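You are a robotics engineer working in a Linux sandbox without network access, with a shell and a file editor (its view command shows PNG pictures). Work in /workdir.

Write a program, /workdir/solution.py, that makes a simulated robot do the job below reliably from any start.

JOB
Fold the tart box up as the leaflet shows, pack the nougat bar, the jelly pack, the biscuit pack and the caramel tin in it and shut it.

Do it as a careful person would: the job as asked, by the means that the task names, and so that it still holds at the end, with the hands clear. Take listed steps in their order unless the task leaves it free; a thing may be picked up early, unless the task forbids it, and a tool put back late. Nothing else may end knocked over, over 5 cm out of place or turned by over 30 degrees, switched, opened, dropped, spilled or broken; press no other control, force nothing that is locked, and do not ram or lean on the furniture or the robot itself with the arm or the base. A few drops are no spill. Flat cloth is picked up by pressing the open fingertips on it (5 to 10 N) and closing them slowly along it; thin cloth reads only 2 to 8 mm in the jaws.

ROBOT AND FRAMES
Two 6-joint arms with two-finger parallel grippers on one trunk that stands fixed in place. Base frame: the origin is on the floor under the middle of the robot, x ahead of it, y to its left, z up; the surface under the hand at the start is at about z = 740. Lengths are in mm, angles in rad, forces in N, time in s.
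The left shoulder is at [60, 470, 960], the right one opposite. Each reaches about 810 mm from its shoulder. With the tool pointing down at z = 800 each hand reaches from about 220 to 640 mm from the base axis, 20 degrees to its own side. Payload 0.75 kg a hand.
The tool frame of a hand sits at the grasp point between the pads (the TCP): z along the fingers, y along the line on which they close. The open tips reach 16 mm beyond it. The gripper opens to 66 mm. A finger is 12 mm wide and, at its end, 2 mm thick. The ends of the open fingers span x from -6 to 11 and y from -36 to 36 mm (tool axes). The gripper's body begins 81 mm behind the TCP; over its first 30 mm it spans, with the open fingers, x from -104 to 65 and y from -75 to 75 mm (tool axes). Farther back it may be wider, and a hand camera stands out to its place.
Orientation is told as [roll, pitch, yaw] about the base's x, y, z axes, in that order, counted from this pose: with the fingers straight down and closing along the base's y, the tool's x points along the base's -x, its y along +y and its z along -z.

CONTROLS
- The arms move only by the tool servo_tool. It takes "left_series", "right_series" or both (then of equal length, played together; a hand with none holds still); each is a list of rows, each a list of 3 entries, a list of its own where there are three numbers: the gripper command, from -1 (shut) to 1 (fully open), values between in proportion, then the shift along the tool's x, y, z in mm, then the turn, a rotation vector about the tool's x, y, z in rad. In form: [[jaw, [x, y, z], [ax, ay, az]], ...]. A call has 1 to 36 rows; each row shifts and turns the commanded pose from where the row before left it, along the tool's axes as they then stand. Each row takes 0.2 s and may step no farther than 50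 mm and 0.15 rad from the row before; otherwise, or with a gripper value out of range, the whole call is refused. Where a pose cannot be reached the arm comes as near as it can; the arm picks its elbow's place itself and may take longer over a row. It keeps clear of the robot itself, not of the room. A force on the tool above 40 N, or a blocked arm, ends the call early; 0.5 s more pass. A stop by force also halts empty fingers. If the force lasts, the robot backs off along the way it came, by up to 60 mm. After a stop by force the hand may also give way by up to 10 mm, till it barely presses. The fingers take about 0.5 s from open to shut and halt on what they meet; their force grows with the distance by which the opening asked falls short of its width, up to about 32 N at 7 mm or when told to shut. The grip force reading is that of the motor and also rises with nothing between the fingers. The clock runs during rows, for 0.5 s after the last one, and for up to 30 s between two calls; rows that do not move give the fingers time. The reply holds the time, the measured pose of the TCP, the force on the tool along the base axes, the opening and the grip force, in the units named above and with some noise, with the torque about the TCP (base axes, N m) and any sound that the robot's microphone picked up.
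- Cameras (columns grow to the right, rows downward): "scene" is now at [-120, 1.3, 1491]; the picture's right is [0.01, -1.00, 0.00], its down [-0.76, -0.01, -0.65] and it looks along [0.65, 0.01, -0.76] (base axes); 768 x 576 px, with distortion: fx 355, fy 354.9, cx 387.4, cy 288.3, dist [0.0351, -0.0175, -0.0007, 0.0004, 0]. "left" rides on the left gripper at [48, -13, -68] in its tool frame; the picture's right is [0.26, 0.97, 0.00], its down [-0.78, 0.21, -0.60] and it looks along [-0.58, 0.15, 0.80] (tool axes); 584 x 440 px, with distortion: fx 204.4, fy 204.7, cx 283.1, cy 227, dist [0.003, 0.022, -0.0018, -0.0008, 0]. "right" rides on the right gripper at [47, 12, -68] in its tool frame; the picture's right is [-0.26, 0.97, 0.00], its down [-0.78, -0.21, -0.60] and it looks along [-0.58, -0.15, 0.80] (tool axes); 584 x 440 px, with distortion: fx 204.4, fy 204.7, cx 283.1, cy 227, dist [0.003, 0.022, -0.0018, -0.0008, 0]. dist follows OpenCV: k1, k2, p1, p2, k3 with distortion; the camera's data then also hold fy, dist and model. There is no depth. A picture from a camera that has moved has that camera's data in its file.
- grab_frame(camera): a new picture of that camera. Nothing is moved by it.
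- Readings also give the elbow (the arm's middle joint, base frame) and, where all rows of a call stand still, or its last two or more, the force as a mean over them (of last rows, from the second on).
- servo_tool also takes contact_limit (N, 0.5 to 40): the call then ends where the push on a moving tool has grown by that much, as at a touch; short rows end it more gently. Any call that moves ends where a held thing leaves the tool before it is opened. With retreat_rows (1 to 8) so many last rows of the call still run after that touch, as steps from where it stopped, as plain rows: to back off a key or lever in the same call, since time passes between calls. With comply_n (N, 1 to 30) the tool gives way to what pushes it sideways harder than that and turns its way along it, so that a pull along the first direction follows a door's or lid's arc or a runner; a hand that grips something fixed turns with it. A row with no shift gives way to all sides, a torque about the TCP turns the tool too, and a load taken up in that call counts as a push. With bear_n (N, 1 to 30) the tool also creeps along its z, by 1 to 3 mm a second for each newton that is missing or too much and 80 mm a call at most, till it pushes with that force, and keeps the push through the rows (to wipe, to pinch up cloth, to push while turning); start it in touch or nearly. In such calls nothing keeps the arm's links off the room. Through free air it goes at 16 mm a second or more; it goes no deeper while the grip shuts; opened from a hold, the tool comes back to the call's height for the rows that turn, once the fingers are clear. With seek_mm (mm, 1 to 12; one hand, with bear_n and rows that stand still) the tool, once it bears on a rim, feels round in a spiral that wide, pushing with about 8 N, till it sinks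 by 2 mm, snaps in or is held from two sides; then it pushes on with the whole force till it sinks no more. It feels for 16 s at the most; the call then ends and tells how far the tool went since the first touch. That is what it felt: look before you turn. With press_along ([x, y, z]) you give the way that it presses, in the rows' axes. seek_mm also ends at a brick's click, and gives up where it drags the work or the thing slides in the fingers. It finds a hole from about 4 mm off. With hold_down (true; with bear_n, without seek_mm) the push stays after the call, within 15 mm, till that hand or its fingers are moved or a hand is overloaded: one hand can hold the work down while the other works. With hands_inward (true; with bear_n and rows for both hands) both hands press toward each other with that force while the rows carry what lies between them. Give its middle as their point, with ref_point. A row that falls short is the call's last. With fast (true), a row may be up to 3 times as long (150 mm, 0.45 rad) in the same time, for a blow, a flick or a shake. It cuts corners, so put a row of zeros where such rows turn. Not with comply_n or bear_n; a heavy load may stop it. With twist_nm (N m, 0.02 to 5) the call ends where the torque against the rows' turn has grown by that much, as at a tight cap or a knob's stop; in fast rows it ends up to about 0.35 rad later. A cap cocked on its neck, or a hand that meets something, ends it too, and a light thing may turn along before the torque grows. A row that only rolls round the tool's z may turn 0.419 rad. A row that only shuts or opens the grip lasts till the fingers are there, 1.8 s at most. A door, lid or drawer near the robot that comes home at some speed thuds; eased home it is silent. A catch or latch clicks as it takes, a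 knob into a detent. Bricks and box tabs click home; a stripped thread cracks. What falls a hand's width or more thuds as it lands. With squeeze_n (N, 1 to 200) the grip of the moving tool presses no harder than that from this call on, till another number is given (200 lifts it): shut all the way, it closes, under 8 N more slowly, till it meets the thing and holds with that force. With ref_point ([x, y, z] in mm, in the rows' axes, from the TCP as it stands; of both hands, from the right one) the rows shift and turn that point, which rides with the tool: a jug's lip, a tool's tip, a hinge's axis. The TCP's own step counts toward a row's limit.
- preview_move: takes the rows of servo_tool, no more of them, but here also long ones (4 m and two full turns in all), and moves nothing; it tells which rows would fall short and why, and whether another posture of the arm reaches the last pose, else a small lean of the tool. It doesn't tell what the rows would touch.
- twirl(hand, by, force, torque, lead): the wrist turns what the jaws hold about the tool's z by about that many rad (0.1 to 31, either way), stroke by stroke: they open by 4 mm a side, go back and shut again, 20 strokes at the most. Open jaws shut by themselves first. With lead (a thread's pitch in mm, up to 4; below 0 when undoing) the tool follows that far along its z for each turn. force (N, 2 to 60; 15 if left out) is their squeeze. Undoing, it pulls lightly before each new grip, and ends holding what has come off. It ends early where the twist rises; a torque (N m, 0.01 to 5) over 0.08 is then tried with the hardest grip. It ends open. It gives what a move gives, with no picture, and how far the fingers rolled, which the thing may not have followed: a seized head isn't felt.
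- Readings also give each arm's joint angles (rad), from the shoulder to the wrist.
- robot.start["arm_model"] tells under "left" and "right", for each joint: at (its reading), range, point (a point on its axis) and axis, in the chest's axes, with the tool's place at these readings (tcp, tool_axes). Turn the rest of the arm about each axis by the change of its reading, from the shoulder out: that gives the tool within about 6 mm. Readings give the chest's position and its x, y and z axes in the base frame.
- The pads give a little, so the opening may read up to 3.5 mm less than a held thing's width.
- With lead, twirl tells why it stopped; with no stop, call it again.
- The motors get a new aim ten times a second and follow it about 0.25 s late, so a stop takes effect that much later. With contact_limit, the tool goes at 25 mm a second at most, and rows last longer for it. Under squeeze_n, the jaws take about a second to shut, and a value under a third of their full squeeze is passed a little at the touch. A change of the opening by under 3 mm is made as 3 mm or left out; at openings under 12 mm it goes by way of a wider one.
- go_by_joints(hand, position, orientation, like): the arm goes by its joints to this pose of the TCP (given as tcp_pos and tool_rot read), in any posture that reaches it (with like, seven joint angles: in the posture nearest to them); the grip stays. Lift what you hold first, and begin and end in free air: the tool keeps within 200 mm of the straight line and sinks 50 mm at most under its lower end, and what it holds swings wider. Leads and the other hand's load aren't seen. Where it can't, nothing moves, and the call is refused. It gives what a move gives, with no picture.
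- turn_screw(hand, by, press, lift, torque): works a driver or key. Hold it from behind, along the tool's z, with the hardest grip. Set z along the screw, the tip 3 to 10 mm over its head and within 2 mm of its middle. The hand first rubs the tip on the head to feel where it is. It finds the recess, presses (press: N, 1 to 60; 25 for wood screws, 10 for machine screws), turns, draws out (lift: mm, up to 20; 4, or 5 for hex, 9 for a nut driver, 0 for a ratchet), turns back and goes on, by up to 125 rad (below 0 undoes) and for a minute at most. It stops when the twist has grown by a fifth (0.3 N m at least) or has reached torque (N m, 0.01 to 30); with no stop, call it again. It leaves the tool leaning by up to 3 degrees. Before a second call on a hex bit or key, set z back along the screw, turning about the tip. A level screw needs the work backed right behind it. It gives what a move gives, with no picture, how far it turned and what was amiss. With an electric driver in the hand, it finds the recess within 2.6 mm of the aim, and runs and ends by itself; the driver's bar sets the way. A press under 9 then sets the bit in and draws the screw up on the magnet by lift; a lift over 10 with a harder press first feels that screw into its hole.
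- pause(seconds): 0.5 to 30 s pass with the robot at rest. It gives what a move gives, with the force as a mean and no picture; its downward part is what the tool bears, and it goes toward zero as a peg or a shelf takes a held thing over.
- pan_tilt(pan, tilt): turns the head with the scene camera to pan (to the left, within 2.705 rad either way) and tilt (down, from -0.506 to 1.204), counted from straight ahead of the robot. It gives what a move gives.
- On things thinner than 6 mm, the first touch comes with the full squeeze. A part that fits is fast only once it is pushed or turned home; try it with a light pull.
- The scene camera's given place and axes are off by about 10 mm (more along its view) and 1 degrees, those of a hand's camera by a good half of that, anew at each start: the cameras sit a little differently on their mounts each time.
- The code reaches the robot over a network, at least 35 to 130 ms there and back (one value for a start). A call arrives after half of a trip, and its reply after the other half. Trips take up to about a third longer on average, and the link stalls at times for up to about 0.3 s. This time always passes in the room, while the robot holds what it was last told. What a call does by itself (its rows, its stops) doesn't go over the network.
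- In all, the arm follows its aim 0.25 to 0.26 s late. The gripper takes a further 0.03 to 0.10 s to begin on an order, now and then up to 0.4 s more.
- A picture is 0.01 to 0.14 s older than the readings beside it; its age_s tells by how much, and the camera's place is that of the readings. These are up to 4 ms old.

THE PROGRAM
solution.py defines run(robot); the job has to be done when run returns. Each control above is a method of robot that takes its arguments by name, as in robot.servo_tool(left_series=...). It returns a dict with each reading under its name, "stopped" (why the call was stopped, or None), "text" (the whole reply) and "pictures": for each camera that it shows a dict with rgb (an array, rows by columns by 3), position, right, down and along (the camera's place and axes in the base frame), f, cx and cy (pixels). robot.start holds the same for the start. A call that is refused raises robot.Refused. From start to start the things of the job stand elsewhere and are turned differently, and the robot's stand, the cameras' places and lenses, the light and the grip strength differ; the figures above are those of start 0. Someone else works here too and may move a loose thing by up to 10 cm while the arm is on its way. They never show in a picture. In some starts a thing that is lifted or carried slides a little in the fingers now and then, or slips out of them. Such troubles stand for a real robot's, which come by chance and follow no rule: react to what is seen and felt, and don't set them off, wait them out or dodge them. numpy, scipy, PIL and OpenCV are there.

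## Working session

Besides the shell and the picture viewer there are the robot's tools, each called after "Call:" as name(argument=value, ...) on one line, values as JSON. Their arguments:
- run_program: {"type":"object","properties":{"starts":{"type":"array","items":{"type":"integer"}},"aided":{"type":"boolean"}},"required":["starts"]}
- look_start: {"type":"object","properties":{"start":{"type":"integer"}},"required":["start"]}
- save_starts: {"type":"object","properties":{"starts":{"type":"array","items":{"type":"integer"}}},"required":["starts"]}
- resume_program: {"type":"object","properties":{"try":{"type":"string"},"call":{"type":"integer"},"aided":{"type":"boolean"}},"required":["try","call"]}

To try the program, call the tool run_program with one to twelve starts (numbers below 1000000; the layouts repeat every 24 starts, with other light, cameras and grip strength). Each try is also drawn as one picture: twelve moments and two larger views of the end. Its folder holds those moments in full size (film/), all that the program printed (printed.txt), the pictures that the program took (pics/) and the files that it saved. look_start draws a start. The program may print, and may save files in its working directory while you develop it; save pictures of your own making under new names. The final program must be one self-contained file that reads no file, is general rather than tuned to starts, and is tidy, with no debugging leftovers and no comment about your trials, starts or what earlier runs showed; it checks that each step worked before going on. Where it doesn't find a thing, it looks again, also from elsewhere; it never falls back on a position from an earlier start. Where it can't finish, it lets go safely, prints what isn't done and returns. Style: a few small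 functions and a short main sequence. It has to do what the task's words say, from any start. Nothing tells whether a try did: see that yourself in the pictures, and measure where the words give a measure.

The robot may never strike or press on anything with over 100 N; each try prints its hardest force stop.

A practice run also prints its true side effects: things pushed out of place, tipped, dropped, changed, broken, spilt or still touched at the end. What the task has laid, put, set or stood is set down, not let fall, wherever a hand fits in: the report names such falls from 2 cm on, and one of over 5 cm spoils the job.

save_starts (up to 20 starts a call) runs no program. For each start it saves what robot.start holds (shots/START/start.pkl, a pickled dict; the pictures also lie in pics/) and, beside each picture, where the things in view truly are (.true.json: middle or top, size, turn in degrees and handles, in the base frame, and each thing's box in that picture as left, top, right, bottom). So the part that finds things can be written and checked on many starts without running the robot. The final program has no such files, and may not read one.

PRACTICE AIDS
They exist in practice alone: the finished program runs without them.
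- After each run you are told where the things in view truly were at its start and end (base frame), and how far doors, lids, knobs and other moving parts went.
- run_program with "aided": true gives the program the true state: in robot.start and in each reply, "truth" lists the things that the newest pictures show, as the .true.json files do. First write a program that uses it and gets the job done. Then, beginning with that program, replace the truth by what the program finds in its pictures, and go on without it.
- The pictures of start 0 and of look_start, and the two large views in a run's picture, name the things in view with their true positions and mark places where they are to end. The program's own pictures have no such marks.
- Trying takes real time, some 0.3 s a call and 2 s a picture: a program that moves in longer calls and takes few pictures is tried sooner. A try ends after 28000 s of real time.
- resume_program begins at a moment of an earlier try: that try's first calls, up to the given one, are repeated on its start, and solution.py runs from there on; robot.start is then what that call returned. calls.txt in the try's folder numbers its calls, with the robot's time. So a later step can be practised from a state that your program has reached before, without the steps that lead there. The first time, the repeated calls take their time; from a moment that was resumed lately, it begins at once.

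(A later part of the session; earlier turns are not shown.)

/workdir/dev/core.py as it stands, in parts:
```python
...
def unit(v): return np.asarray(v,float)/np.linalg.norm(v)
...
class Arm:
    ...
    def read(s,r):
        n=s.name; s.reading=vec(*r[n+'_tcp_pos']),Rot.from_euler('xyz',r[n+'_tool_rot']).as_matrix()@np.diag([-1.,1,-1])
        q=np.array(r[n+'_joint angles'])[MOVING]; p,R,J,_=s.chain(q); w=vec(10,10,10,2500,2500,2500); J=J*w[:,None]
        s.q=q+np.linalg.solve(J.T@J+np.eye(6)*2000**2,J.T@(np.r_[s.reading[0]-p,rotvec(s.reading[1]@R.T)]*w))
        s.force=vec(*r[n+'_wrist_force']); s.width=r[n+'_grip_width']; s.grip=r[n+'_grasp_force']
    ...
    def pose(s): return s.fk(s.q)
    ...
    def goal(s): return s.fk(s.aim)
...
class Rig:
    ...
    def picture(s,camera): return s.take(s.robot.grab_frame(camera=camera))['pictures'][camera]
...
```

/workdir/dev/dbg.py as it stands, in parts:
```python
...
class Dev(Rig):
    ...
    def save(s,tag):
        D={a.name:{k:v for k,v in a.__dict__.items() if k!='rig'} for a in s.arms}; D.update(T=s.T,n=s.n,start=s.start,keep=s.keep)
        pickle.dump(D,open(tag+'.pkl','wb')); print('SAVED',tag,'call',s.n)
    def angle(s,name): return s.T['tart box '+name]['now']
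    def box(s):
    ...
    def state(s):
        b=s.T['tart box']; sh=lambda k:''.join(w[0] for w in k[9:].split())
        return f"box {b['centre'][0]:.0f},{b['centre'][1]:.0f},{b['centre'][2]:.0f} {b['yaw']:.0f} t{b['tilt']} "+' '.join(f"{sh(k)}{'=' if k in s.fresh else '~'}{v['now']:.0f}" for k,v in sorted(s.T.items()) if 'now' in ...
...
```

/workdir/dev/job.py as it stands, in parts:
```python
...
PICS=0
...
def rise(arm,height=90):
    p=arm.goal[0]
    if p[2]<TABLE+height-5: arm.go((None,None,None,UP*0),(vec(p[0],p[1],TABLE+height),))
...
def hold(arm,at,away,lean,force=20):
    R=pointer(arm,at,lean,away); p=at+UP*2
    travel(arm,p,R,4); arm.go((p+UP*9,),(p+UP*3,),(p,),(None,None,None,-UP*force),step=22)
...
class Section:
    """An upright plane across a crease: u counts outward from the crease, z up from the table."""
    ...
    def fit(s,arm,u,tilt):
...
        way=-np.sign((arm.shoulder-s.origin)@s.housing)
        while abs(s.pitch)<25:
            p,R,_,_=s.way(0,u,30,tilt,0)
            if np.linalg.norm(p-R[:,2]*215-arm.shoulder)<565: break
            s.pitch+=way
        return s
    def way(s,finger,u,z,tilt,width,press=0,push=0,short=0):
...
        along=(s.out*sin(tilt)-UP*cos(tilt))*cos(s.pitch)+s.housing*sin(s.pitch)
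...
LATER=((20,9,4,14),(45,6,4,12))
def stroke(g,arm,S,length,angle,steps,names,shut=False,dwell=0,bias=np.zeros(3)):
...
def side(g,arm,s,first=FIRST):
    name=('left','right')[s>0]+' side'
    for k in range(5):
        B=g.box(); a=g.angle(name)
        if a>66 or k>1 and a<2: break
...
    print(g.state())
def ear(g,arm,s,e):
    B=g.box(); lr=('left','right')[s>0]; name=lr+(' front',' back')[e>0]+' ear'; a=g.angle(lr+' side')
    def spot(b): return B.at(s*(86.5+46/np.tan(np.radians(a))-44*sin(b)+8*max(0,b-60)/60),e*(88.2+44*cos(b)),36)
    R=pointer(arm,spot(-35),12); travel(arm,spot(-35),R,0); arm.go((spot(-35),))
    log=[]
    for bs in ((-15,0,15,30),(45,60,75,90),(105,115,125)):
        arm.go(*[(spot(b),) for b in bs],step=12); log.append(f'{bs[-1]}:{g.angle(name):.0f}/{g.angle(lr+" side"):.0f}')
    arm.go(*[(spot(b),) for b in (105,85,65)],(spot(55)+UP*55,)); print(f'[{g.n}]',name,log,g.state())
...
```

```bash
cd /workdir; ls; wc -l dev/*.py; cat dev/core.py
```

```text
dev
pics
runs
shots
solution.py
start0
view
   62 dev/bundle.py
  119 dev/core.py
   42 dev/dbg.py
   16 dev/fing.py
   40 dev/fing2.py
   20 dev/fric.py
   29 dev/fric2.py
   32 dev/geo.py
   95 dev/job.py
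  107 dev/lib.py
   19 dev/mont.py
  115 dev/mot.py
   22 dev/pnp.py
   39 dev/pnp2.py
   18 dev/sheet.py
   38 dev/st.py
   14 dev/stiff.py
   17 dev/t1.py
   23 dev/t2.py
    9 dev/t3.py
   10 dev/t4.py
   50 dev/vis.py
  936 total
import numpy as np, cv2
from scipy.spatial.transform import Rotation as Rot
UP=np.array([0,0,1.]); TABLE=740.
TIP=np.array([3.9,0,15.5])
MOVING=[0,1,3,4,5,6]
STIFF=np.array([150,265,230,40,110,40.])
def vec(*a): return np.array(a,float)
def unit(v): return np.asarray(v,float)/np.linalg.norm(v)
def turn(axis,deg): return Rot.from_rotvec(unit(axis)*np.radians(deg)).as_matrix()
def rotvec(R): return Rot.from_matrix(R).as_rotvec()
def spin(v): return Rot.from_rotvec(v).as_matrix()
def cos(d): return np.cos(np.radians(d))
def sin(d): return np.sin(np.radians(d))
def attitude(along,across,housing):
    """Tool axes: fingers along one way, closing across another, camera housing towards the third."""
    z=unit(along); y=unit(across-z*(across@z)); x=np.cross(y,z)
    return np.column_stack([x,y,z]) if x@housing<0 else np.column_stack([-x,-y,z])
class Failed(Exception): pass
class Arm:
    def __init__(s,rig,name,start):
        s.rig,s.name=rig,name; m=start['arm_model'][name]; chest=vec(*start['chest position'])
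        s.q0=np.array(m['at'])[MOVING]; s.points=np.array(m['point'])[MOVING]+chest
        s.axes=np.array([unit(a) for a in np.array(m['axis'])[MOVING]]); s.limits=np.array(m['range'])[MOVING]
        s.p0=vec(*m['tcp'])+chest; s.R0=Rot.from_matrix(np.array(m['tool_axes']).T).as_matrix(); s.shoulder=s.points[1]
        s.offset=np.zeros(6); s.heading=np.zeros(6); s.load=np.zeros(6)
        s.read(start); s.sync(); s.opening=s.width
    def chain(s,q):
        R,t,P,A=np.eye(3),np.zeros(3),[],[]
        for a,p,Q in zip(s.axes,s.points,spin(s.axes*(q-s.q0)[:,None])):
            P.append(R@p+t); A.append(R@a); t=t+R@(p-Q@p); R=R@Q
        p=R@s.p0+t; P=np.array(P); A=np.array(A)
        return p,R@s.R0,np.vstack([np.cross(A,p-P).T,A.T]),P
    def read(s,r):
        n=s.name; s.reading=vec(*r[n+'_tcp_pos']),Rot.from_euler('xyz',r[n+'_tool_rot']).as_matrix()@np.diag([-1.,1,-1])
        q=np.array(r[n+'_joint angles'])[MOVING]; p,R,J,_=s.chain(q); w=vec(10,10,10,2500,2500,2500); J=J*w[:,None]
        s.q=q+np.linalg.solve(J.T@J+np.eye(6)*2000**2,J.T@(np.r_[s.reading[0]-p,rotvec(s.reading[1]@R.T)]*w))
        s.force=vec(*r[n+'_wrist_force']); s.width=r[n+'_grip_width']; s.grip=r[n+'_grasp_force']
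    def sync(s): s.command=s.reading; s.aim=s.q.copy(); s.load=np.zeros(6)
    def fk(s,q):
        p,R,_,_=s.chain(q+s.offset); return p+R@TIP,R
    def ik(s,p,R,q):
        q=q+s.offset; p=p-R@TIP; w=vec(1,1,1,200,200,200)
        for _ in range(80):
            a,A,J,_=s.chain(q); e=np.r_[p-a,rotvec(R@A.T)]*w
            if abs(e).max()<0.02: break
            J=J*w[:,None]; d=np.linalg.solve(J.T@J+4*np.eye(6),J.T@e); q=np.clip(q+d*min(1,0.3/abs(d).max()),*(s.limits.T+s.offset+[[.02],[-.02]]))
        return q-s.offset,np.linalg.norm(e)
    def posture(s,p,R):
        """Joint angles for a pose, elbow up and wrist bent downward; None where out of reach."""
        d=p-R[:,2]*215-s.shoulder; waist=-np.arctan2(d[1],d[0]); best=None
        for roll in (0,-2.2,2.2):
            q,e=s.ik(p,R,vec(waist,0.5,1.3,0,1.1,roll))
            if e<1: return q
        return None
    @property
    def pose(s): return s.fk(s.q)
    @property
    def goal(s): return s.fk(s.aim)
    def lead(s,q,load):
        """How far the joints' command has to lie beyond q, for friction, sag and a wrench at the tips."""
        p,R,J,P=s.chain(q); lever=lambda j,at:-np.cross(J[3:,j],at-P[j])[2]/500
        a,b,c,e,f=lever(1,P[2]),lever(1,P[4]),lever(1,p),lever(2,P[4]),lever(2,p)
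        sag=vec(-.6,-16.6+6.2*a+23.4*b+2.2*c,11.5-33.4*e+6.3*f,1.6+23*lever(3,p),3+8*lever(4,p),-2)
        friction=vec(2.7,10.5+4.4*(a+b+c),np.clip(15-6.7*(e+f),5,10),3.3,3.9,3.4)
        wrench=np.r_[load[:3],load[3:]+np.cross(R@TIP,load[:3])]
        return (friction*s.heading*getattr(s,'fs',1)-sag+J.T@wrench/STIFF)/1000
    def line(s,ways,step=30,angle=6):
        """Joint path through waypoints (position, axes, opening, wrench); what is left out stays."""
        (p,R),q,w,load=s.goal,s.aim,s.opening,s.load; path=[]
        for way in ways:
            P,Q,W,L=[old if new is None else new for old,new in zip((p,R,w,load),(*way,None,None,None))]
            L=np.r_[L,np.zeros(6-len(L))]; r=rotvec(R.T@Q)
            n=int(max(1,np.ceil(max(np.linalg.norm(P-p)/step,np.degrees(np.linalg.norm(r))/angle,np.linalg.norm((L-load)[:3])/5)-1e-3)))
            for t in np.arange(1,n+1)/n:
                q,miss=s.ik(p+(P-p)*t,R@spin(r*t),q)
                if miss>3: raise Failed(f'the {s.name} hand cannot reach {np.round(p+(P-p)*t)} {np.round(q,2)}')
                path.append((q,W,load+(L-load)*t))
            p,R,w,load=P,Q,W,L
        return path
    def swing(s,p,R,opening=None):
        """Joint-space path through free air."""
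        q=s.posture(p,R)
        if q is None: raise Failed(f'the {s.name} hand cannot reach {np.round(p)}')
        n=int(np.ceil(max(1e-3,*abs(q-s.aim)/vec(.07,.07,.08,.12,.12,.13))))
        return [(s.aim+(q-s.aim)*i/n,s.opening if opening is None else opening,np.zeros(6)) for i in range(1,n+1)]
    def rows(s,path):
        rows=[]; p,R=s.command; rest=s.q.copy()
        for q,opening,load in path:
            moves=abs(q-rest)>0.002; s.heading=np.where(moves,np.sign(q-rest),s.heading); rest=np.where(moves,q,rest)
            P,Q,_,_=s.chain(q+s.lead(q,load)); r=rotvec(R.T@Q)
            n=int(max(1,np.ceil(np.linalg.norm(P-p)/49),np.ceil(np.linalg.norm(r)/0.148)))
            for _ in range(n):
                rows.append([float(np.clip(opening/33-1,-1,1)),(R.T@(P-p)/n).tolist(),(r/n).tolist()]); R=R@spin(r/n)
            p,R=P,Q; s.aim,s.opening,s.load=q,opening,load
        s.command=p,R; return rows
    def go(s,*ways,step=30,angle=6,**options): return s.rig.play({s:s.line(ways,step,angle)},**options)
    def fly(s,p,R,opening=None): return s.rig.play({s:s.swing(p,R,opening)})
class Rig:
    def __init__(s,robot):
        s.robot=robot; s.left=Arm(s,'left',robot.start); s.right=Arm(s,'right',robot.start); s.arms=s.left,s.right; s.heard=''
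    def take(s,reply):
        if 'left_tcp_pos' in reply:
            for a in s.arms: a.read(reply)
        return reply
    def play(s,paths,**options):
        rows={a:a.rows(p) for a,p in paths.items()}; n=max(map(len,rows.values()))
        for r in rows.values(): r+=[[r[-1][0],[0,0,0],[0,0,0]]]*(n-len(r))
        for i in range(0,n,36):
            reply=s.take(s.robot.servo_tool(**{a.name+'_series':r[i:i+36] for a,r in rows.items()},**options))
            if reply['stopped'] or 'out of reach' in reply['text']:
                for a in rows: a.sync()
                raise Failed(reply['stopped'] or 'a pose was out of reach')
        return reply
    def picture(s,camera): return s.take(s.robot.grab_frame(camera=camera))['pictures'][camera]
class Frame:
    def __init__(s,centre,yaw): s.centre=vec(centre[0],centre[1],TABLE); s.yaw=yaw; s.R=turn(UP,yaw)
    def at(s,x,y,z): return s.centre+s.R@vec(x,y,z)
    def way(s,x,y,z): return s.R@vec(x,y,z)
    def local(s,p): return (p-s.centre)@s.R
```

```bash
cd /workdir; cat dev/job.py; cat dev/dbg.py; cat solution.py
```

```text
from dbg import *
PICS=0
def pointer(arm,p,lean=0,away=None):
    """Attitude for poking at p: leaning towards the arm's shoulder (or 'away'), at least as far as reach asks."""
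    home=(arm.shoulder-p)*vec(1,1,0); away=unit(home) if away is None else away
    while np.linalg.norm(home-away*215*sin(lean))>555 and lean<55: lean+=1
    return attitude(-away*sin(lean)-UP*cos(lean),np.cross(UP,away),UP-away)
def rise(arm,height=90):
    p=arm.goal[0]
    if p[2]<TABLE+height-5: arm.go((None,None,None,UP*0),(vec(p[0],p[1],TABLE+height),))
def travel(arm,p,R,opening,height=90):
    rise(arm,height); arm.fly(vec(p[0],p[1],max(p[2],TABLE+height)),R,opening)
def hold(arm,at,away,lean,force=20):
    R=pointer(arm,at,lean,away); p=at+UP*2
    travel(arm,p,R,4); arm.go((p+UP*9,),(p+UP*3,),(p,),(None,None,None,-UP*force),step=22)
def park(arm):
    p=vec(330,np.sign(arm.shoulder[1])*400,950); travel(arm,p,pointer(arm,p),66)
class Section:
    """An upright plane across a crease: u counts outward from the crease, z up from the table."""
    def __init__(s,origin,out,housing,pitch=0): s.origin,s.out,s.housing,s.pitch,s.bias=origin,out,housing,pitch,np.zeros(3)
    def fit(s,arm,u,tilt):
        """Leans the tool along the crease till the wrist is within reach."""
        way=-np.sign((arm.shoulder-s.origin)@s.housing)
        while abs(s.pitch)<25:
            p,R,_,_=s.way(0,u,30,tilt,0)
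            if np.linalg.norm(p-R[:,2]*215-arm.shoulder)<565: break
            s.pitch+=way
        return s
    def way(s,finger,u,z,tilt,width,press=0,push=0,short=0):
        across=s.out*cos(tilt)+UP*sin(tilt); half=across*width/2*finger; force=-UP*press-s.out*push+s.bias
        along=(s.out*sin(tilt)-UP*cos(tilt))*cos(s.pitch)+s.housing*sin(s.pitch)
        return s.origin+s.out*u+UP*(z+5*abs(sin(s.pitch)))-half,attitude(along,across,s.housing),max(0,width-short),np.r_[force,np.cross(half,force)]
    def roll(s,inset,tilt,*rest,**more): return s.way(-1,-inset,3+2*max(0,sin(tilt)),tilt,*rest,**more)
    def inset(s,arm):
        p,R=arm.pose; return (s.origin-p)@s.out+abs(R[:,1]@s.out)*arm.width/2
def rim(length,angle): return vec(length*cos(angle)+1.5*sin(angle),length*sin(angle)-1.5*cos(angle)-1.5)
def span(length,inset,tilt,bite):
    V=rim(length,np.arange(0,170,.2)).T+vec(inset,0); over=V@vec(-sin(tilt),cos(tilt))>=bite
    return V[over.argmax()]@vec(cos(tilt),sin(tilt)) if over.any() else 20
FIRST=((1,10,5,22),(9,15,10,22),(20,14,10,22),(36,9,6,15))
LATER=((20,9,4,14),(45,6,4,12))
def stroke(g,arm,S,length,angle,steps,names,shut=False,dwell=0,bias=np.zeros(3)):
    ang=lambda:'+'.join(f'{g.angle(k):.0f}' for k in names)
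    b0=g.box().centre; d=min(62-rim(length,angle)[0],22); t=-3; press=steps[0][3]; p,R,_,_=S.roll(d,t,66)
    if np.linalg.norm(arm.goal[0]-p)>40: travel(arm,p,R,66)
    arm.go((p+UP*9,R,66),(p+UP*3,),S.roll(d,t,66),S.roll(d,t,66,press-4),step=22)
    v=rim(length,angle)+vec(d,0); bite=v@vec(-sin(t),cos(t)); w=v@vec(cos(t),sin(t))
    arm.go(S.roll(d,t,w-1,press,short=8),(None,),squeeze_n=8); log=[f'w{arm.width:.0f} g{arm.grip:.0f} d{S.inset(arm):.0f}']
    for tilt,squeeze,push,press in steps:
        S.bias=bias
        slack=arm.width-span(length,d,t,bite); inset=S.inset(arm)
        arm.go(*[S.roll(inset,u,span(length,d,u,bite)+slack,press,push,9) for u in np.linspace(t,tilt,4)[1:]],angle=3,step=5,squeeze_n=squeeze); t=tilt
        log.append(f'{t}:{ang()} w{arm.width:.0f} g{arm.grip:.0f} d{S.inset(arm):.0f} b{(g.box().centre-b0)@S.out:.0f} e{(arm.pose[0]-arm.goal[0])@np.c_[S.out,S.housing,UP]} q{np.round((arm.q-arm.aim)*1000).astype(int)} F{np.round(arm.force@np.c_[S.out,S.housing,UP])}'); g.picture(arm.name) if PICS else 0
        if arm.grip<1 and angle<8: break
    S.bias=bias*0
    if shut:
        inset=S.inset(arm); n=int(arm.width/4)+1
        arm.go(*[S.roll(min(inset,max(3,(u-2)/cos(t))),t,u,8,short=4) for u in np.linspace(arm.width,2,n+1)[1:]],(None,),squeeze_n=25)
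        log.append(f'shut:{ang()} w{arm.width:.0f} g{arm.grip:.0f} d{S.inset(arm):.0f}')
    if dwell and arm.width<8: g.take(g.robot.pause(seconds=dwell))
    inset=S.inset(arm); w=arm.width; n=int(max((66-w)/4.5,t/5))+1
    arm.go(S.roll(inset,t,w,5),*[S.roll(inset+3*k,t*(1-k),w+(66-w)*k,5) for k in np.linspace(0,1,n+1)[1:]],(S.roll(inset+3,0,66)[0]+UP*10,None,None,UP*0),squeeze_n=200)
    print(f'[{g.n}] p{S.pitch}',f'{angle:.0f}','\n   '.join(log),'->',ang())
def side(g,arm,s,first=FIRST):
    name=('left','right')[s>0]+' side'
    for k in range(5):
        B=g.box(); a=g.angle(name)
        if a>66 or k>1 and a<2: break
        stroke(g,arm,Section(B.at(86.5*s,-55,0),B.way(s,0,0),B.way(0,1,0)).fit(arm,22,-3),51.5,a,first if a<8 else LATER,[name],a>27,20)
    print(g.state())
def ear(g,arm,s,e):
    B=g.box(); lr=('left','right')[s>0]; name=lr+(' front',' back')[e>0]+' ear'; a=g.angle(lr+' side')
    def spot(b): return B.at(s*(86.5+46/np.tan(np.radians(a))-44*sin(b)+8*max(0,b-60)/60),e*(88.2+44*cos(b)),36)
    R=pointer(arm,spot(-35),12); travel(arm,spot(-35),R,0); arm.go((spot(-35),))
    log=[]
    for bs in ((-15,0,15,30),(45,60,75,90),(105,115,125)):
        arm.go(*[(spot(b),) for b in bs],step=12); log.append(f'{bs[-1]}:{g.angle(name):.0f}/{g.angle(lr+" side"):.0f}')
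    arm.go(*[(spot(b),) for b in (105,85,65)],(spot(55)+UP*55,)); print(f'[{g.n}]',name,log,g.state())
def front(g,arm,near):
    names=['front wall','wall top','inner wall','left side','right side','left front ear','right front ear']
    def say(tag): print(f'[{g.n}]',tag,[round(g.angle(k)) for k in names],'e',np.round(B.local(arm.pose[0])-B.local(arm.goal[0])),'w',arm.width,'F',np.round(arm.force@B.R),'box',g.T['tart box']['centre'])
    B=g.box(); S=Section(B.at(0,-91.6,0),B.way(0,-1,0),B.way(-near,0,0))
    p,R,_,_=S.way(1,118,4,-40,66); travel(arm,p,R,66); arm.go((p+UP*10,),(p,),S.way(1,98,4,-40,66),step=15); say('under')
    for part in np.arange(10,91,10).reshape(3,3):
        arm.go(*[S.way(1,92*cos(a),4+90*sin(a),-40+a*.28,66-a*.36) for a in part],step=10); say(f'up {part[-1]}')
    for part in np.arange(15,91,15).reshape(3,2):
        arm.go(*[S.way(1,-41*sin(a),53+41*cos(a),-15,34) for a in part],step=6); say(f'over {part[-1]}')
    g.picture('scene')
    arm.go(*[S.way(1,-41,53,-15*w/34,w,5) for w in np.linspace(34,0,8)[1:]]); say('shut')
    arm.go(*[S.way(-1,-41,53,7*min(1,w/15),w,5) for w in np.linspace(0,50,11)[1:]]); say('open')
    arm.go(S.way(-1,-41,51,-6,48,5)); say('astride')
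    for part in np.arange(10,81,10).reshape(4,2):
        arm.go(*[S.way(-1,-7-34*cos(a),52-34*sin(a),-6+a*.075,9+34*cos(a)+4*(1-a/80)) for a in part],step=5); say(f'down {part[-1]}')
    arm.go(S.way(-1,-8,18,0,10,short=10),(None,),(None,)); say('pinch')
    arm.go(S.way(-1,-18,18,0,30),(None,),(arm.goal[0]+UP*70,)); say('off')
import pickle,os,glob
from core import *
np.set_printoptions(precision=1,suppress=True,linewidth=200)
MID={'':(0,0),'back wall':(0,117.3),'front wall':(0,-117.3),'inner wall':(0,-174.6),'lid':(0,229.2),'lid flap':(0,336.7),'wall top':(0,-146.2),'left back ear':(-112,116.7),'right back ear':(112,116.7),'left front ear':(-112.1,-117.5),'right front ear':(112.1,-117.5),'left lid wing':(-101.9,232.7),'right lid wing':(101.9,232.7),'left side':(-112.2,0),'right side':(112.2,0)}
class Dev(Rig):
    def __init__(s,robot,start=None,resume=None):
        s.T={}; s.n=0; s.fresh={}
        if resume:
            run,tag=resume; D=pickle.load(open(glob.glob(f'/workdir/runs/{run}*/{tag}.pkl')[0],'rb')); now=robot.start
            s.robot=robot; s.left=Arm(s,'left',D['start']); s.right=Arm(s,'right',D['start']); s.arms=s.left,s.right
            for a in s.arms: a.__dict__.update(D[a.name])
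            s.T=D['T']; s.n=D['n']-1; s.start=D['start']; s.keep=D['keep']; s.take(now); s.heard=''
        else:
            super().__init__(robot); s.start={k:v for k,v in robot.start.items() if k!='pictures'}; s.keep={}; s.take(robot.start); s.n=0
            X=pickle.load(open('/workdir/dev/calib.pkl','rb'))
            for a in s.arms:
                if (start,a.name) in X: a.offset=X[start,a.name][0][:6]
    def take(s,r):
        s.n+=1
        if 'truth' in r: s.fresh={t['name']:t for t in r['truth']}; s.T.update(s.fresh)
        ex=[l[:170] for l in r.get('text','').split('\n') if not l.startswith(('time_s','left_','right_','chest','head pan','stops so far')) and 'joints allow' not in l and l and 'left_tcp_pos' in r and s.n>1 and 'picture' not in l]
        if ex: print('  !!',s.n,ex)
        return super().take(r)
    def save(s,tag):
        D={a.name:{k:v for k,v in a.__dict__.items() if k!='rig'} for a in s.arms}; D.update(T=s.T,n=s.n,start=s.start,keep=s.keep)
        pickle.dump(D,open(tag+'.pkl','wb')); print('SAVED',tag,'call',s.n)
    def angle(s,name): return s.T['tart box '+name]['now']
    def box(s):
        b=s.T['tart box']; a=[];w=[]
        for k,m in MID.items():
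            t=s.fresh.get(('tart box '+k).strip())
            if t and (not k or t['centre'][2]<743 and all(abs(s.T.get('tart box '+j,{}).get('now',0))<3 for j in MID if j and (j==k or (j[-4:]=='side' and k.endswith('ear') and j[0]==k[0])))): a.append(m); w.append(t['centre'][:2])
        a=np.array(a,float);w=np.array(w)
        if len(a)<3: return Frame(b['centre'],b['yaw'])
        a0=a-a.mean(0); b0=w-w.mean(0); yaw=np.degrees(np.arctan2((a0[:,0]*b0[:,1]-a0[:,1]*b0[:,0]).sum(),(a0*b0).sum()))
        return Frame(w.mean(0)-turn(UP,yaw)[:2,:2]@a.mean(0),yaw)
    def state(s):
        b=s.T['tart box']; sh=lambda k:''.join(w[0] for w in k[9:].split())
        return f"box {b['centre'][0]:.0f},{b['centre'][1]:.0f},{b['centre'][2]:.0f} {b['yaw']:.0f} t{b['tilt']} "+' '.join(f"{sh(k)}{'=' if k in s.fresh else '~'}{v['now']:.0f}" for k,v in sorted(s.T.items()) if 'now' in v and abs(v['now'])>0.9)
    def show(s,a,tag=''):
        B=Frame(s.T['tart box']['centre'],s.T['tart box']['yaw']); p,R=a.pose
        print(f'[{s.n}] {tag} {a.name[0]}',B.local(p),'e',(p-a.goal[0])@B.R,'%.1f'%np.degrees(np.linalg.norm(rotvec(R@a.goal[1].T))),'F',np.round(a.force@B.R).astype(int),'w',a.width,s.state())
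import sys; sys.path.insert(0,'/workdir/dev')
from job import *
def run(robot):
    g=Dev(robot,resume=('024','dragged')); F,H=g.left,g.right; B=g.box()
    hold(H,B.at(0,175,3),B.way(0,1,0),35,20)
    for s in (-1,1):
        S=Section(B.at(86.5*s,-55,0),B.way(s,0,0),B.way(0,1,0)).fit(F,22,-3); r=unit((S.origin-F.shoulder)*vec(1,1,0)); E=np.c_[r,np.cross(UP,r),UP]
        p,R,_,_=S.roll(10,5,60); travel(F,p,R,60)
        for fs in (vec(1,1,1,1,1,1),vec(1,0,1,1,1,1),vec(1,1,0,1,1,1),vec(0,0,0,0,0,0)):
          for N in (12,24):
            F.fs=1; F.go((p+UP*12,R,60,UP*0),(p+UP*4,),S.roll(10,5,60,0),S.roll(10,5,60,N),(None,),(None,),(None,)); out=[f'{F.force@E}']; F.fs=fs
            for t in (12,20,12):
                F.go(*[S.roll(S.inset(F),t,60,N)],(None,),(None,),(None,),angle=2); out.append(f'{t}: {np.round(F.force@E)} e{(F.pose[0]-F.goal[0])@E}')
            print(s,fs[1:3],N,' '.join(out))
            F.go((None,None,None,UP*0))
```

```bash
cd /workdir; cat > solution.py <<'EOF'
import sys; sys.path.insert(0,'/workdir/dev')
from job import *
def run(robot):
    g=Dev(robot,resume=('024','dragged')); F,H=g.left,g.right; B=g.box()
    hold(H,B.at(0,175,3),B.way(0,1,0),35,25)
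    s=-1; name='left side'
    for k in range(4):
        B=g.box(); a=g.angle(name)
        if a>66 or k>1 and a<2: break
        S=Section(B.at(86.5*s,-55,0),B.way(s,0,0),B.way(0,1,0)).fit(F,22,-3); r=unit((S.origin-F.shoulder)*vec(1,1,0))
        steps=((1,10,4,24),(9,17,6,26),(20,17,6,26),(36,12,4,18)) if a<8 else LATER
        stroke(g,F,S,51.5,a,steps,[name],a>27,20,bias=(r*15-UP*10)*(1 if a<8 else .7))
    print(g.state())
    g.picture('scene')
EOF
```

```text
(no output)
```

Call:
resume_program(try="024_start21", call=6, aided=true)

```text
start 21: the program ran to its end; ended at 99 s after 29 calls; force stops 0; side effects: tart box lid is still touched; picture: runs/049_start21/film.png
truly, at the start (base frame, mm): tart box middle [459.0, 6.0, 741.0], turned -170.0 degrees; nougat bar middle [436.0, 375.0, 749.0], turned -77.0 degrees; tart box inside top [459.0, 4.0, 743.0], turned -170.0 degrees; jelly pack middle [598.0, 345.0, 749.0], turned -168.0 degrees; biscuit pack middle [491.0, -494.0, 749.0], turned -168.0 degrees; caramel tin middle [323.0, -387.0, 749.0], turned 152.0 degrees; tart box right back ear middle [368.0, -128.0, 741.0], turned to 0.0 degrees (shut 90.0, open 0.0); tart box right front ear middle [328.0, 102.0, 741.0], turned to -0.0 degrees (shut 90.0, open 0.0); tart box right side middle [348.0, -13.0, 741.0], turned to 0.0 degrees (shut 90.0, open 0.0); tart box wall top middle [434.0, 150.0, 741.0], turned to -0.0 degrees (shut 90.0, open 0.0); tart box inner wall middle [429.0, 178.0, 741.0], turned to 0.0 degrees (shut 90.0, open 0.0); tart box front wall middle [439.0, 121.0, 741.0], turned to -0.0 degrees (shut 90.0, open 0.0); tart box right lid wing middle [398.0, -241.0, 741.0], turned to 0.0 degrees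 (shut 90.0, open 0.0); tart box back wall middle [479.0, -110.0, 741.0], turned to -0.0 degrees (shut 90.0, open 0.0); tart box lid middle [498.0, -220.0, 741.0], turned to 0.0 degrees (shut 90.0, open 0.0); tart box left front ear middle [549.0, 141.0, 741.0], turned to -0.0 degrees (shut 90.0, open 0.0)
truly, at the end (base frame, mm): tart box middle [433.0, 68.0, 742.0], turned -175.0 degrees; nougat bar middle [436.0, 375.0, 749.0], turned -77.0 degrees; tart box inside top [433.0, 66.0, 743.0], turned -175.0 degrees; jelly pack middle [598.0, 345.0, 749.0], turned -168.0 degrees; biscuit pack middle [491.0, -494.0, 749.0], turned -168.0 degrees; caramel tin middle [323.0, -387.0, 749.0], turned 152.0 degrees; tart box lid middle [453.0, -161.0, 741.0], turned to 0.0 degrees (shut 90.0, open 0.0); tart box left side middle [524.0, 76.0, 767.0], turned to 79.4 degrees (shut 90.0, open 0.0); tart box back wall middle [443.0, -49.0, 741.0], turned to -0.0 degrees (shut 90.0, open 0.0); tart box left front ear middle [513.0, 193.0, 767.0], turned to -0.0 degrees (shut 90.0, open 0.0); tart box left back ear middle [534.0, -40.0, 767.0], turned to 0.0 degrees (shut 90.0, open 0.0); tart box right lid wing middle [352.0, -173.0, 742.0], turned to 0.1 degrees (shut 90.0, open 0.0); tart box left lid wing middle [555.0, -155.0, 742.0], turned to 0.1 degrees (shut 90.0, open 0.0); tart box right back ear middle [332.0, -59.0, 742.0], turned to 0.2 degrees (shut 90.0, open 0.0); tart box front wall middle [422.0, 184.0, 742.0], turned to 0.0 degrees (shut 90.0, open 0.0); tart box wall top middle [419.0, 213.0, 742.0], turned to 0.1 degrees (shut 90.0, open 0.0)
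truly, parts that move: tart box right back ear turns from 90 (shut) to 0 (open) degrees: 0 at the start, 0 to 0.2 on the way, 0.2 at the end; tart box right front ear turns from 90 (shut) to 0 (open) degrees: -0 at the start, -0 to -0 on the way, 0 at the end; tart box right side turns from 90 (shut) to 0 (open) degrees: 0 at the start, 0 to 0 on the way, 0 at the end; tart box wall top turns from 90 (shut) to 0 (open) degrees: -0 at the start, -0 to 0.1 on the way, 0.1 at the end; tart box inner wall turns from 90 (shut) to 0 (open) degrees: 0 at the start, 0 to 0 on the way, 0 at the end; tart box front wall turns from 90 (shut) to 0 (open) degrees: -0 at the start, -0 to 0.1 on the way, 0 at the end; tart box right lid wing turns from 90 (shut) to 0 (open) degrees: 0 at the start, 0 to 0.1 on the way, 0.1 at the end; tart box back wall turns from 90 (shut) to 0 (open) degrees: -0 at the start, -0 to -0 on the way, -0 at the end
  !! 6 ['taken']
[15] p16.0 0 w61 g8 d10
   1:5 w61 g10 d11 b-0 e[-0.3  0.4  1. ] q[  4  -6   7 -11  -7   5] F[ 9.  3. 19.]
   9:14 w58 g14 d9 b-0 e[0.7 0.4 0.8] q[  1  -5   9  -3 -14   5] F[15.  5. 19.]
   20:4 w48 g0 d5 b-2 e[-0.9 -0.3 -1.2] q[-1  0  4  7 -3  0] F[15.  7. 15.] -> 4
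[22] p14.0 4 w60 g9 d9
   1:8 w60 g8 d9 b-0 e[-0.1 -0.7  0.7] q[ 2 -7 11 -9 -9  6] F[ 9.  2. 20.]
   9:17 w57 g14 d8 b0 e[ 0.7 -0.7  0.5] q[ -3  -5  10   6 -12  -1] F[13.  5. 18.]
   20:27 w51 g9 d3 b-1 e[ 1.9 -1.3 -0.6] q[ -7   0   5  14 -14  -4] F[18.  6. 15.]
   36:42 w47 g10 d0 b-1 e[ 2.4 -1.2  0.1] q[-8  1 -2 11 -8  6] F[14.  5.  6.] -> 16
[27] p14.0 16 w56 g5 d8
   20:40 w46 g5 d3 b-2 e[ 1.8 -0.7 -0.1] q[ -5   0   3  10 -11  -1] F[16.  9.  5.]
   45:64 w44 g7 d3 b-3 e[ 1.5 -0.1  1.8] q[-3 -3 -6 27 -4  6] F[-1. -7. 21.] -> 30
[34] p12.0 30 w56 g0 d14
   20:65 w40 g0 d8 b-0 e[ 1.6 -0.8 -1.3] q[-5  4 -2 11 -5  0] F[13.  6.  6.]
   45:112 w19 g0 d6 b-0 e[-1.3  0.1 -4.1] q[ -2   6  -5  24 -12 -13] F[-0. -4. 18.]
   shut:133 w2 g31 d4 -> 79
box 433,68,742 -175 t0 ls=79
```

```bash
cd /workdir; python3 - <<'EOF'
s=open('dev/job.py').read()
s=s.replace("""def stroke(g,arm,S,length,angle,steps,names,shut=False,dwell=0,bias=np.zeros(3)):
""","""def stroke(g,arm,S,length,angle,steps,names,shut=False,dwell=0,verbose=0):
    r=unit((S.origin-arm.shoulder)*vec(1,1,0)); bias=(r*15-UP*10)*np.clip(3*r@S.out,0,1)*(1 if angle<8 else .7)
""")
s=s.replace("""b{(g.box().centre-b0)@S.out:.0f} e{(arm.pose[0]-arm.goal[0])@np.c_[S.out,S.housing,UP]} q{np.round((arm.q-arm.aim)*1000).astype(int)} F{np.round(arm.force@np.c_[S.out,S.housing,UP])}'); g.picture(arm.name) if PICS else 0""","""b{(g.box().centre-b0)@S.out:.0f}'+verbose*f' e{(arm.pose[0]-arm.goal[0])@np.c_[S.out,S.housing,UP]} F{np.round(arm.force@np.c_[S.out,S.housing,UP])}'); g.picture(arm.name) if PICS else 0""")
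s=s.replace("""'\\n   '.join(log)""","""(' | ','\\n   ')[verbose].join(log)""")
s=s.replace("FIRST=((1,10,5,22),(9,15,10,22),(20,14,10,22),(36,9,6,15))","FIRST=((1,10,5,22),(9,15,10,22),(20,14,10,22),(36,9,6,15))\nFAR=((1,10,4,24),(9,17,6,26),(20,17,6,26),(36,12,4,18))")
s=s.replace("for k in range(5):\n        B=g.box(); a=g.angle(name)\n        if a>66 or k>1 and a<2: break","for k in range(6):\n        B=g.box(); a=g.angle(name)\n        if a>66 or k>1 and a<2: break")
open('dev/job.py','w').write(s)
EOF
cat > solution.py <<'EOF'
import sys; sys.path.insert(0,'/workdir/dev')
from job import *
def run(robot):
    g=Dev(robot,resume=('024','dragged')); F,H=g.left,g.right; B=g.box()
    hold(H,B.at(0,175,3),B.way(0,1,0),35,25)
    side(g,F,1); side(g,F,-1,FAR); rise(F); g.picture('scene'); g.save('sides')
    ear(g,F,-1,-1); ear(g,F,1,-1); rise(F); g.picture('scene'); g.save('ears')
EOF
```

```text
(no output)
```

Call:
resume_program(try="024_start21", call=6, aided=true)

```text
start 21: the program ran to its end; ended at 185 s after 64 calls; force stops 0; side effects: tart box lid is still touched; picture: runs/050_start21/film.png
truly, at the start (base frame, mm): tart box middle [459.0, 6.0, 741.0], turned -170.0 degrees; nougat bar middle [436.0, 375.0, 749.0], turned -77.0 degrees; tart box inside top [459.0, 4.0, 743.0], turned -170.0 degrees; jelly pack middle [598.0, 345.0, 749.0], turned -168.0 degrees; biscuit pack middle [491.0, -494.0, 749.0], turned -168.0 degrees; caramel tin middle [323.0, -387.0, 749.0], turned 152.0 degrees; tart box right back ear middle [368.0, -128.0, 741.0], turned to 0.0 degrees (shut 90.0, open 0.0); tart box right front ear middle [328.0, 102.0, 741.0], turned to -0.0 degrees (shut 90.0, open 0.0); tart box right side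 middle [348.0, -13.0, 741.0], turned to 0.0 degrees (shut 90.0, open 0.0); tart box wall top middle [434.0, 150.0, 741.0], turned to -0.0 degrees (shut 90.0, open 0.0); tart box inner wall middle [429.0, 178.0, 741.0], turned to 0.0 degrees (shut 90.0, open 0.0); tart box front wall middle [439.0, 121.0, 741.0], turned to -0.0 degrees (shut 90.0, open 0.0); tart box right lid wing middle [398.0, -241.0, 741.0], turned to 0.0 degrees (shut 90.0, open 0.0); tart box back wall middle [479.0, -110.0, 741.0], turned to -0.0 degrees (shut 90.0, open 0.0); tart box lid middle [498.0, -220.0, 741.0], turned to 0.0 degrees (shut 90.0, open 0.0); tart box left front ear middle [549.0, 141.0, 741.0], turned to -0.0 degrees (shut 90.0, open 0.0)
truly, at the end (base frame, mm): tart box middle [452.0, 65.0, 742.0], turned 180.0 degrees; nougat bar middle [436.0, 375.0, 749.0], turned -77.0 degrees; tart box inside top [452.0, 63.0, 743.0], turned 180.0 degrees; jelly pack middle [598.0, 345.0, 749.0], turned -168.0 degrees; biscuit pack middle [491.0, -494.0, 749.0], turned -168.0 degrees; caramel tin middle [323.0, -387.0, 749.0], turned 152.0 degrees; tart box lid middle [451.0, -165.0, 741.0], turned to 0.1 degrees (shut 90.0, open 0.0); tart box back wall middle [451.0, -53.0, 742.0], turned to 0.0 degrees (shut 90.0, open 0.0); tart box right front ear middle [365.0, 182.0, 768.0], turned to 7.8 degrees (shut 90.0, open 0.0); tart box right back ear middle [360.0, -52.0, 767.0], turned to -0.8 degrees (shut 90.0, open 0.0); tart box left back ear middle [546.0, -53.0, 766.0], turned to -0.4 degrees (shut 90.0, open 0.0); tart box right lid wing middle [349.0, -168.0, 742.0], turned to 0.1 degrees (shut 90.0, open 0.0); tart box left lid wing middle [553.0, -169.0, 742.0], turned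 to 0.2 degrees (shut 90.0, open 0.0); tart box front wall middle [452.0, 182.0, 742.0], turned to -0.5 degrees (shut 90.0, open 0.0); tart box right side middle [361.0, 65.0, 767.0], turned to 79.9 degrees (shut 90.0, open 0.0); tart box wall top middle [452.0, 211.0, 742.0], turned to 0.4 degrees (shut 90.0, open 0.0)
truly, parts that move: tart box right back ear turns from 90 (shut) to 0 (open) degrees: 0 at the start, -0.8 to 0 on the way, -0.8 at the end; tart box right front ear turns from 90 (shut) to 0 (open) degrees: -0 at the start, -0.3 to 21.4 on the way, 7.8 at the end; tart box right side turns from 90 (shut) to 0 (open) degrees: 0 at the start, 0 to 134.3 on the way, 79.9 at the end; tart box wall top turns from 90 (shut) to 0 (open) degrees: -0 at the start, -0 to 4.3 on the way, 0.4 at the end; tart box inner wall turns from 90 (shut) to 0 (open) degrees: 0 at the start, 0 to 0.6 on the way, 0.6 at the end; tart box front wall turns from 90 (shut) to 0 (open) degrees: -0 at the start, -9.5 to 0.5 on the way, -0.5 at the end; tart box right lid wing turns from 90 (shut) to 0 (open) degrees: 0 at the start, 0 to 0.1 on the way, 0.1 at the end; tart box back wall turns from 90 (shut) to 0 (open) degrees: -0 at the start, -0 to 1.5 on the way, 0 at the end
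  !! 6 ['taken']
[16] p0 0 w56 g9 d6 | 1:4 w56 g9 d6 b-0 | 9:12 w55 g16 d7 b-0 | 20:24 w55 g13 d7 b-1 | 36:41 w52 g7 d6 b-1 -> 16
[21] p0 16 w58 g0 d7 | 20:41 w49 g7 d4 b0 | 45:66 w45 g5 d1 b0 -> 31
[28] p0 31 w54 g4 d13 | 20:70 w40 g1 d11 b0 | 45:112 w19 g0 d6 b-0 | shut:134 w2 g33 d4 -> 80
box 438,67,742 -176 t0 rs=80
[36] p17.0 0 w61 g5 d10 | 1:4 w60 g10 d10 b-0 | 9:14 w60 g14 d10 b-0 | 20:4 w48 g0 d5 b-2 -> 4
[43] p15.0 4 w59 g8 d9 | 1:8 w59 g8 d8 b0 | 9:17 w52 g10 d3 b-1 | 20:26 w48 g15 d-0 b-1 | 36:42 w47 g11 d-0 b-1 -> 16
[48] p15.0 16 w56 g4 d9 | 20:40 w46 g6 d3 b-2 | 45:64 w43 g6 d2 b-2 -> 31
[55] p14.0 31 w57 g4 d17 | 20:68 w42 g0 d12 b-0 | 45:114 w21 g0 d10 b-0 | shut:134 w2 g33 d5 -> 80
box 436,66,742 -176 t0 ls=80 rs~80
SAVED sides call 57
[63] left front ear ['30:30/80', '90:109/92', '125:143/72'] box 436,66,742 -176 t0 lfe=72 ls~72 rs~80 wt=1
[69] right front ear ['30:21/80', '90:21/116', '125:6/102'] box 452,65,742 180 t0 lfe~72 ls~72 rfe=8 rs=80
SAVED ears call 70
```

```bash
cd /workdir; cat dev/mont.py; ls runs/050_start21 runs/050_start21/pics runs/050_start21/film; cat runs/050_start21/calls.txt | tail -22 | cut -c1-200
```

```text
import cv2,numpy as np,sys,glob,os
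# mont.py run cols scale [filter] [from] [to]
run,cols,sc=sys.argv[1],int(sys.argv[2]),float(sys.argv[3])
flt=sys.argv[4] if len(sys.argv)>4 else ''
lo=int(sys.argv[5]) if len(sys.argv)>5 else 1; hi=int(sys.argv[6]) if len(sys.argv)>6 else 99999
d=sorted(glob.glob(f'runs/{run}*'))[-1]
fs=sorted([f for f in glob.glob(d+'/pics/*.png') if any(k in os.path.basename(f) for k in flt.split(',')) and lo<=int(os.path.basename(f).split('_')[0])<=hi],key=lambda f:int(os.path.basename(f).split('_')[0]))
ims=[]
for f in fs:
    im=cv2.imread(f)
    if 'scene' in f:
        x0,y0,w=[int(v) for v in os.environ.get('CROP','192,144,384').split(',')]
        im=cv2.resize(im[y0:y0+w*3//4,x0:x0+w],(584,440),interpolation=cv2.INTER_CUBIC)
    else: im=cv2.rotate(im,cv2.ROTATE_180)
    im=cv2.resize(im,None,fx=sc,fy=sc,interpolation=cv2.INTER_AREA if sc<1 else cv2.INTER_CUBIC)
    cv2.putText(im,os.path.basename(f)[:-4],(5,18),0,0.6,(0,0,255),2); ims.append(im)
while len(ims)%cols: ims.append(ims[0]*0)
cv2.imwrite('view/a.png',np.vstack([np.hstack(ims[i:i+cols]) for i in range(0,len(ims),cols)]))
print(len(fs))
runs/050_start21:
calls.txt
ears.pkl
film
film.png
pics
printed.txt
sides.pkl
solution.py

runs/050_start21/film:
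00_17s.png
01_23s.png
02_35s.png
03_52s.png
04_63s.png
05_89s.png
06_100s.png
07_112s.png
08_126s.png
09_166s.png
10_185s.png
11_185s.png

runs/050_start21/pics:
010_scene.json
010_scene.png
079_scene.json
079_scene.png
094_scene.json
094_scene.png
49 131.3 s servo_tool
50 132.3 s servo_tool
51 134.8 s servo_tool
52 137.2 s servo_tool
53 139.7 s servo_tool
54 160.4 s pause
55 164.4 s servo_tool
56 165.9 s servo_tool
57 166.0 s grab_frame
58 168.4 s servo_tool
59 169.7 s servo_tool
60 171.3 s servo_tool
61 172.8 s servo_tool
62 174.1 s servo_tool
63 175.7 s servo_tool
64 178.0 s servo_tool
65 179.0 s servo_tool
66 180.7 s servo_tool
67 182.1 s servo_tool
68 183.4 s servo_tool
69 185.0 s servo_tool
70 185.2 s grab_frame
```

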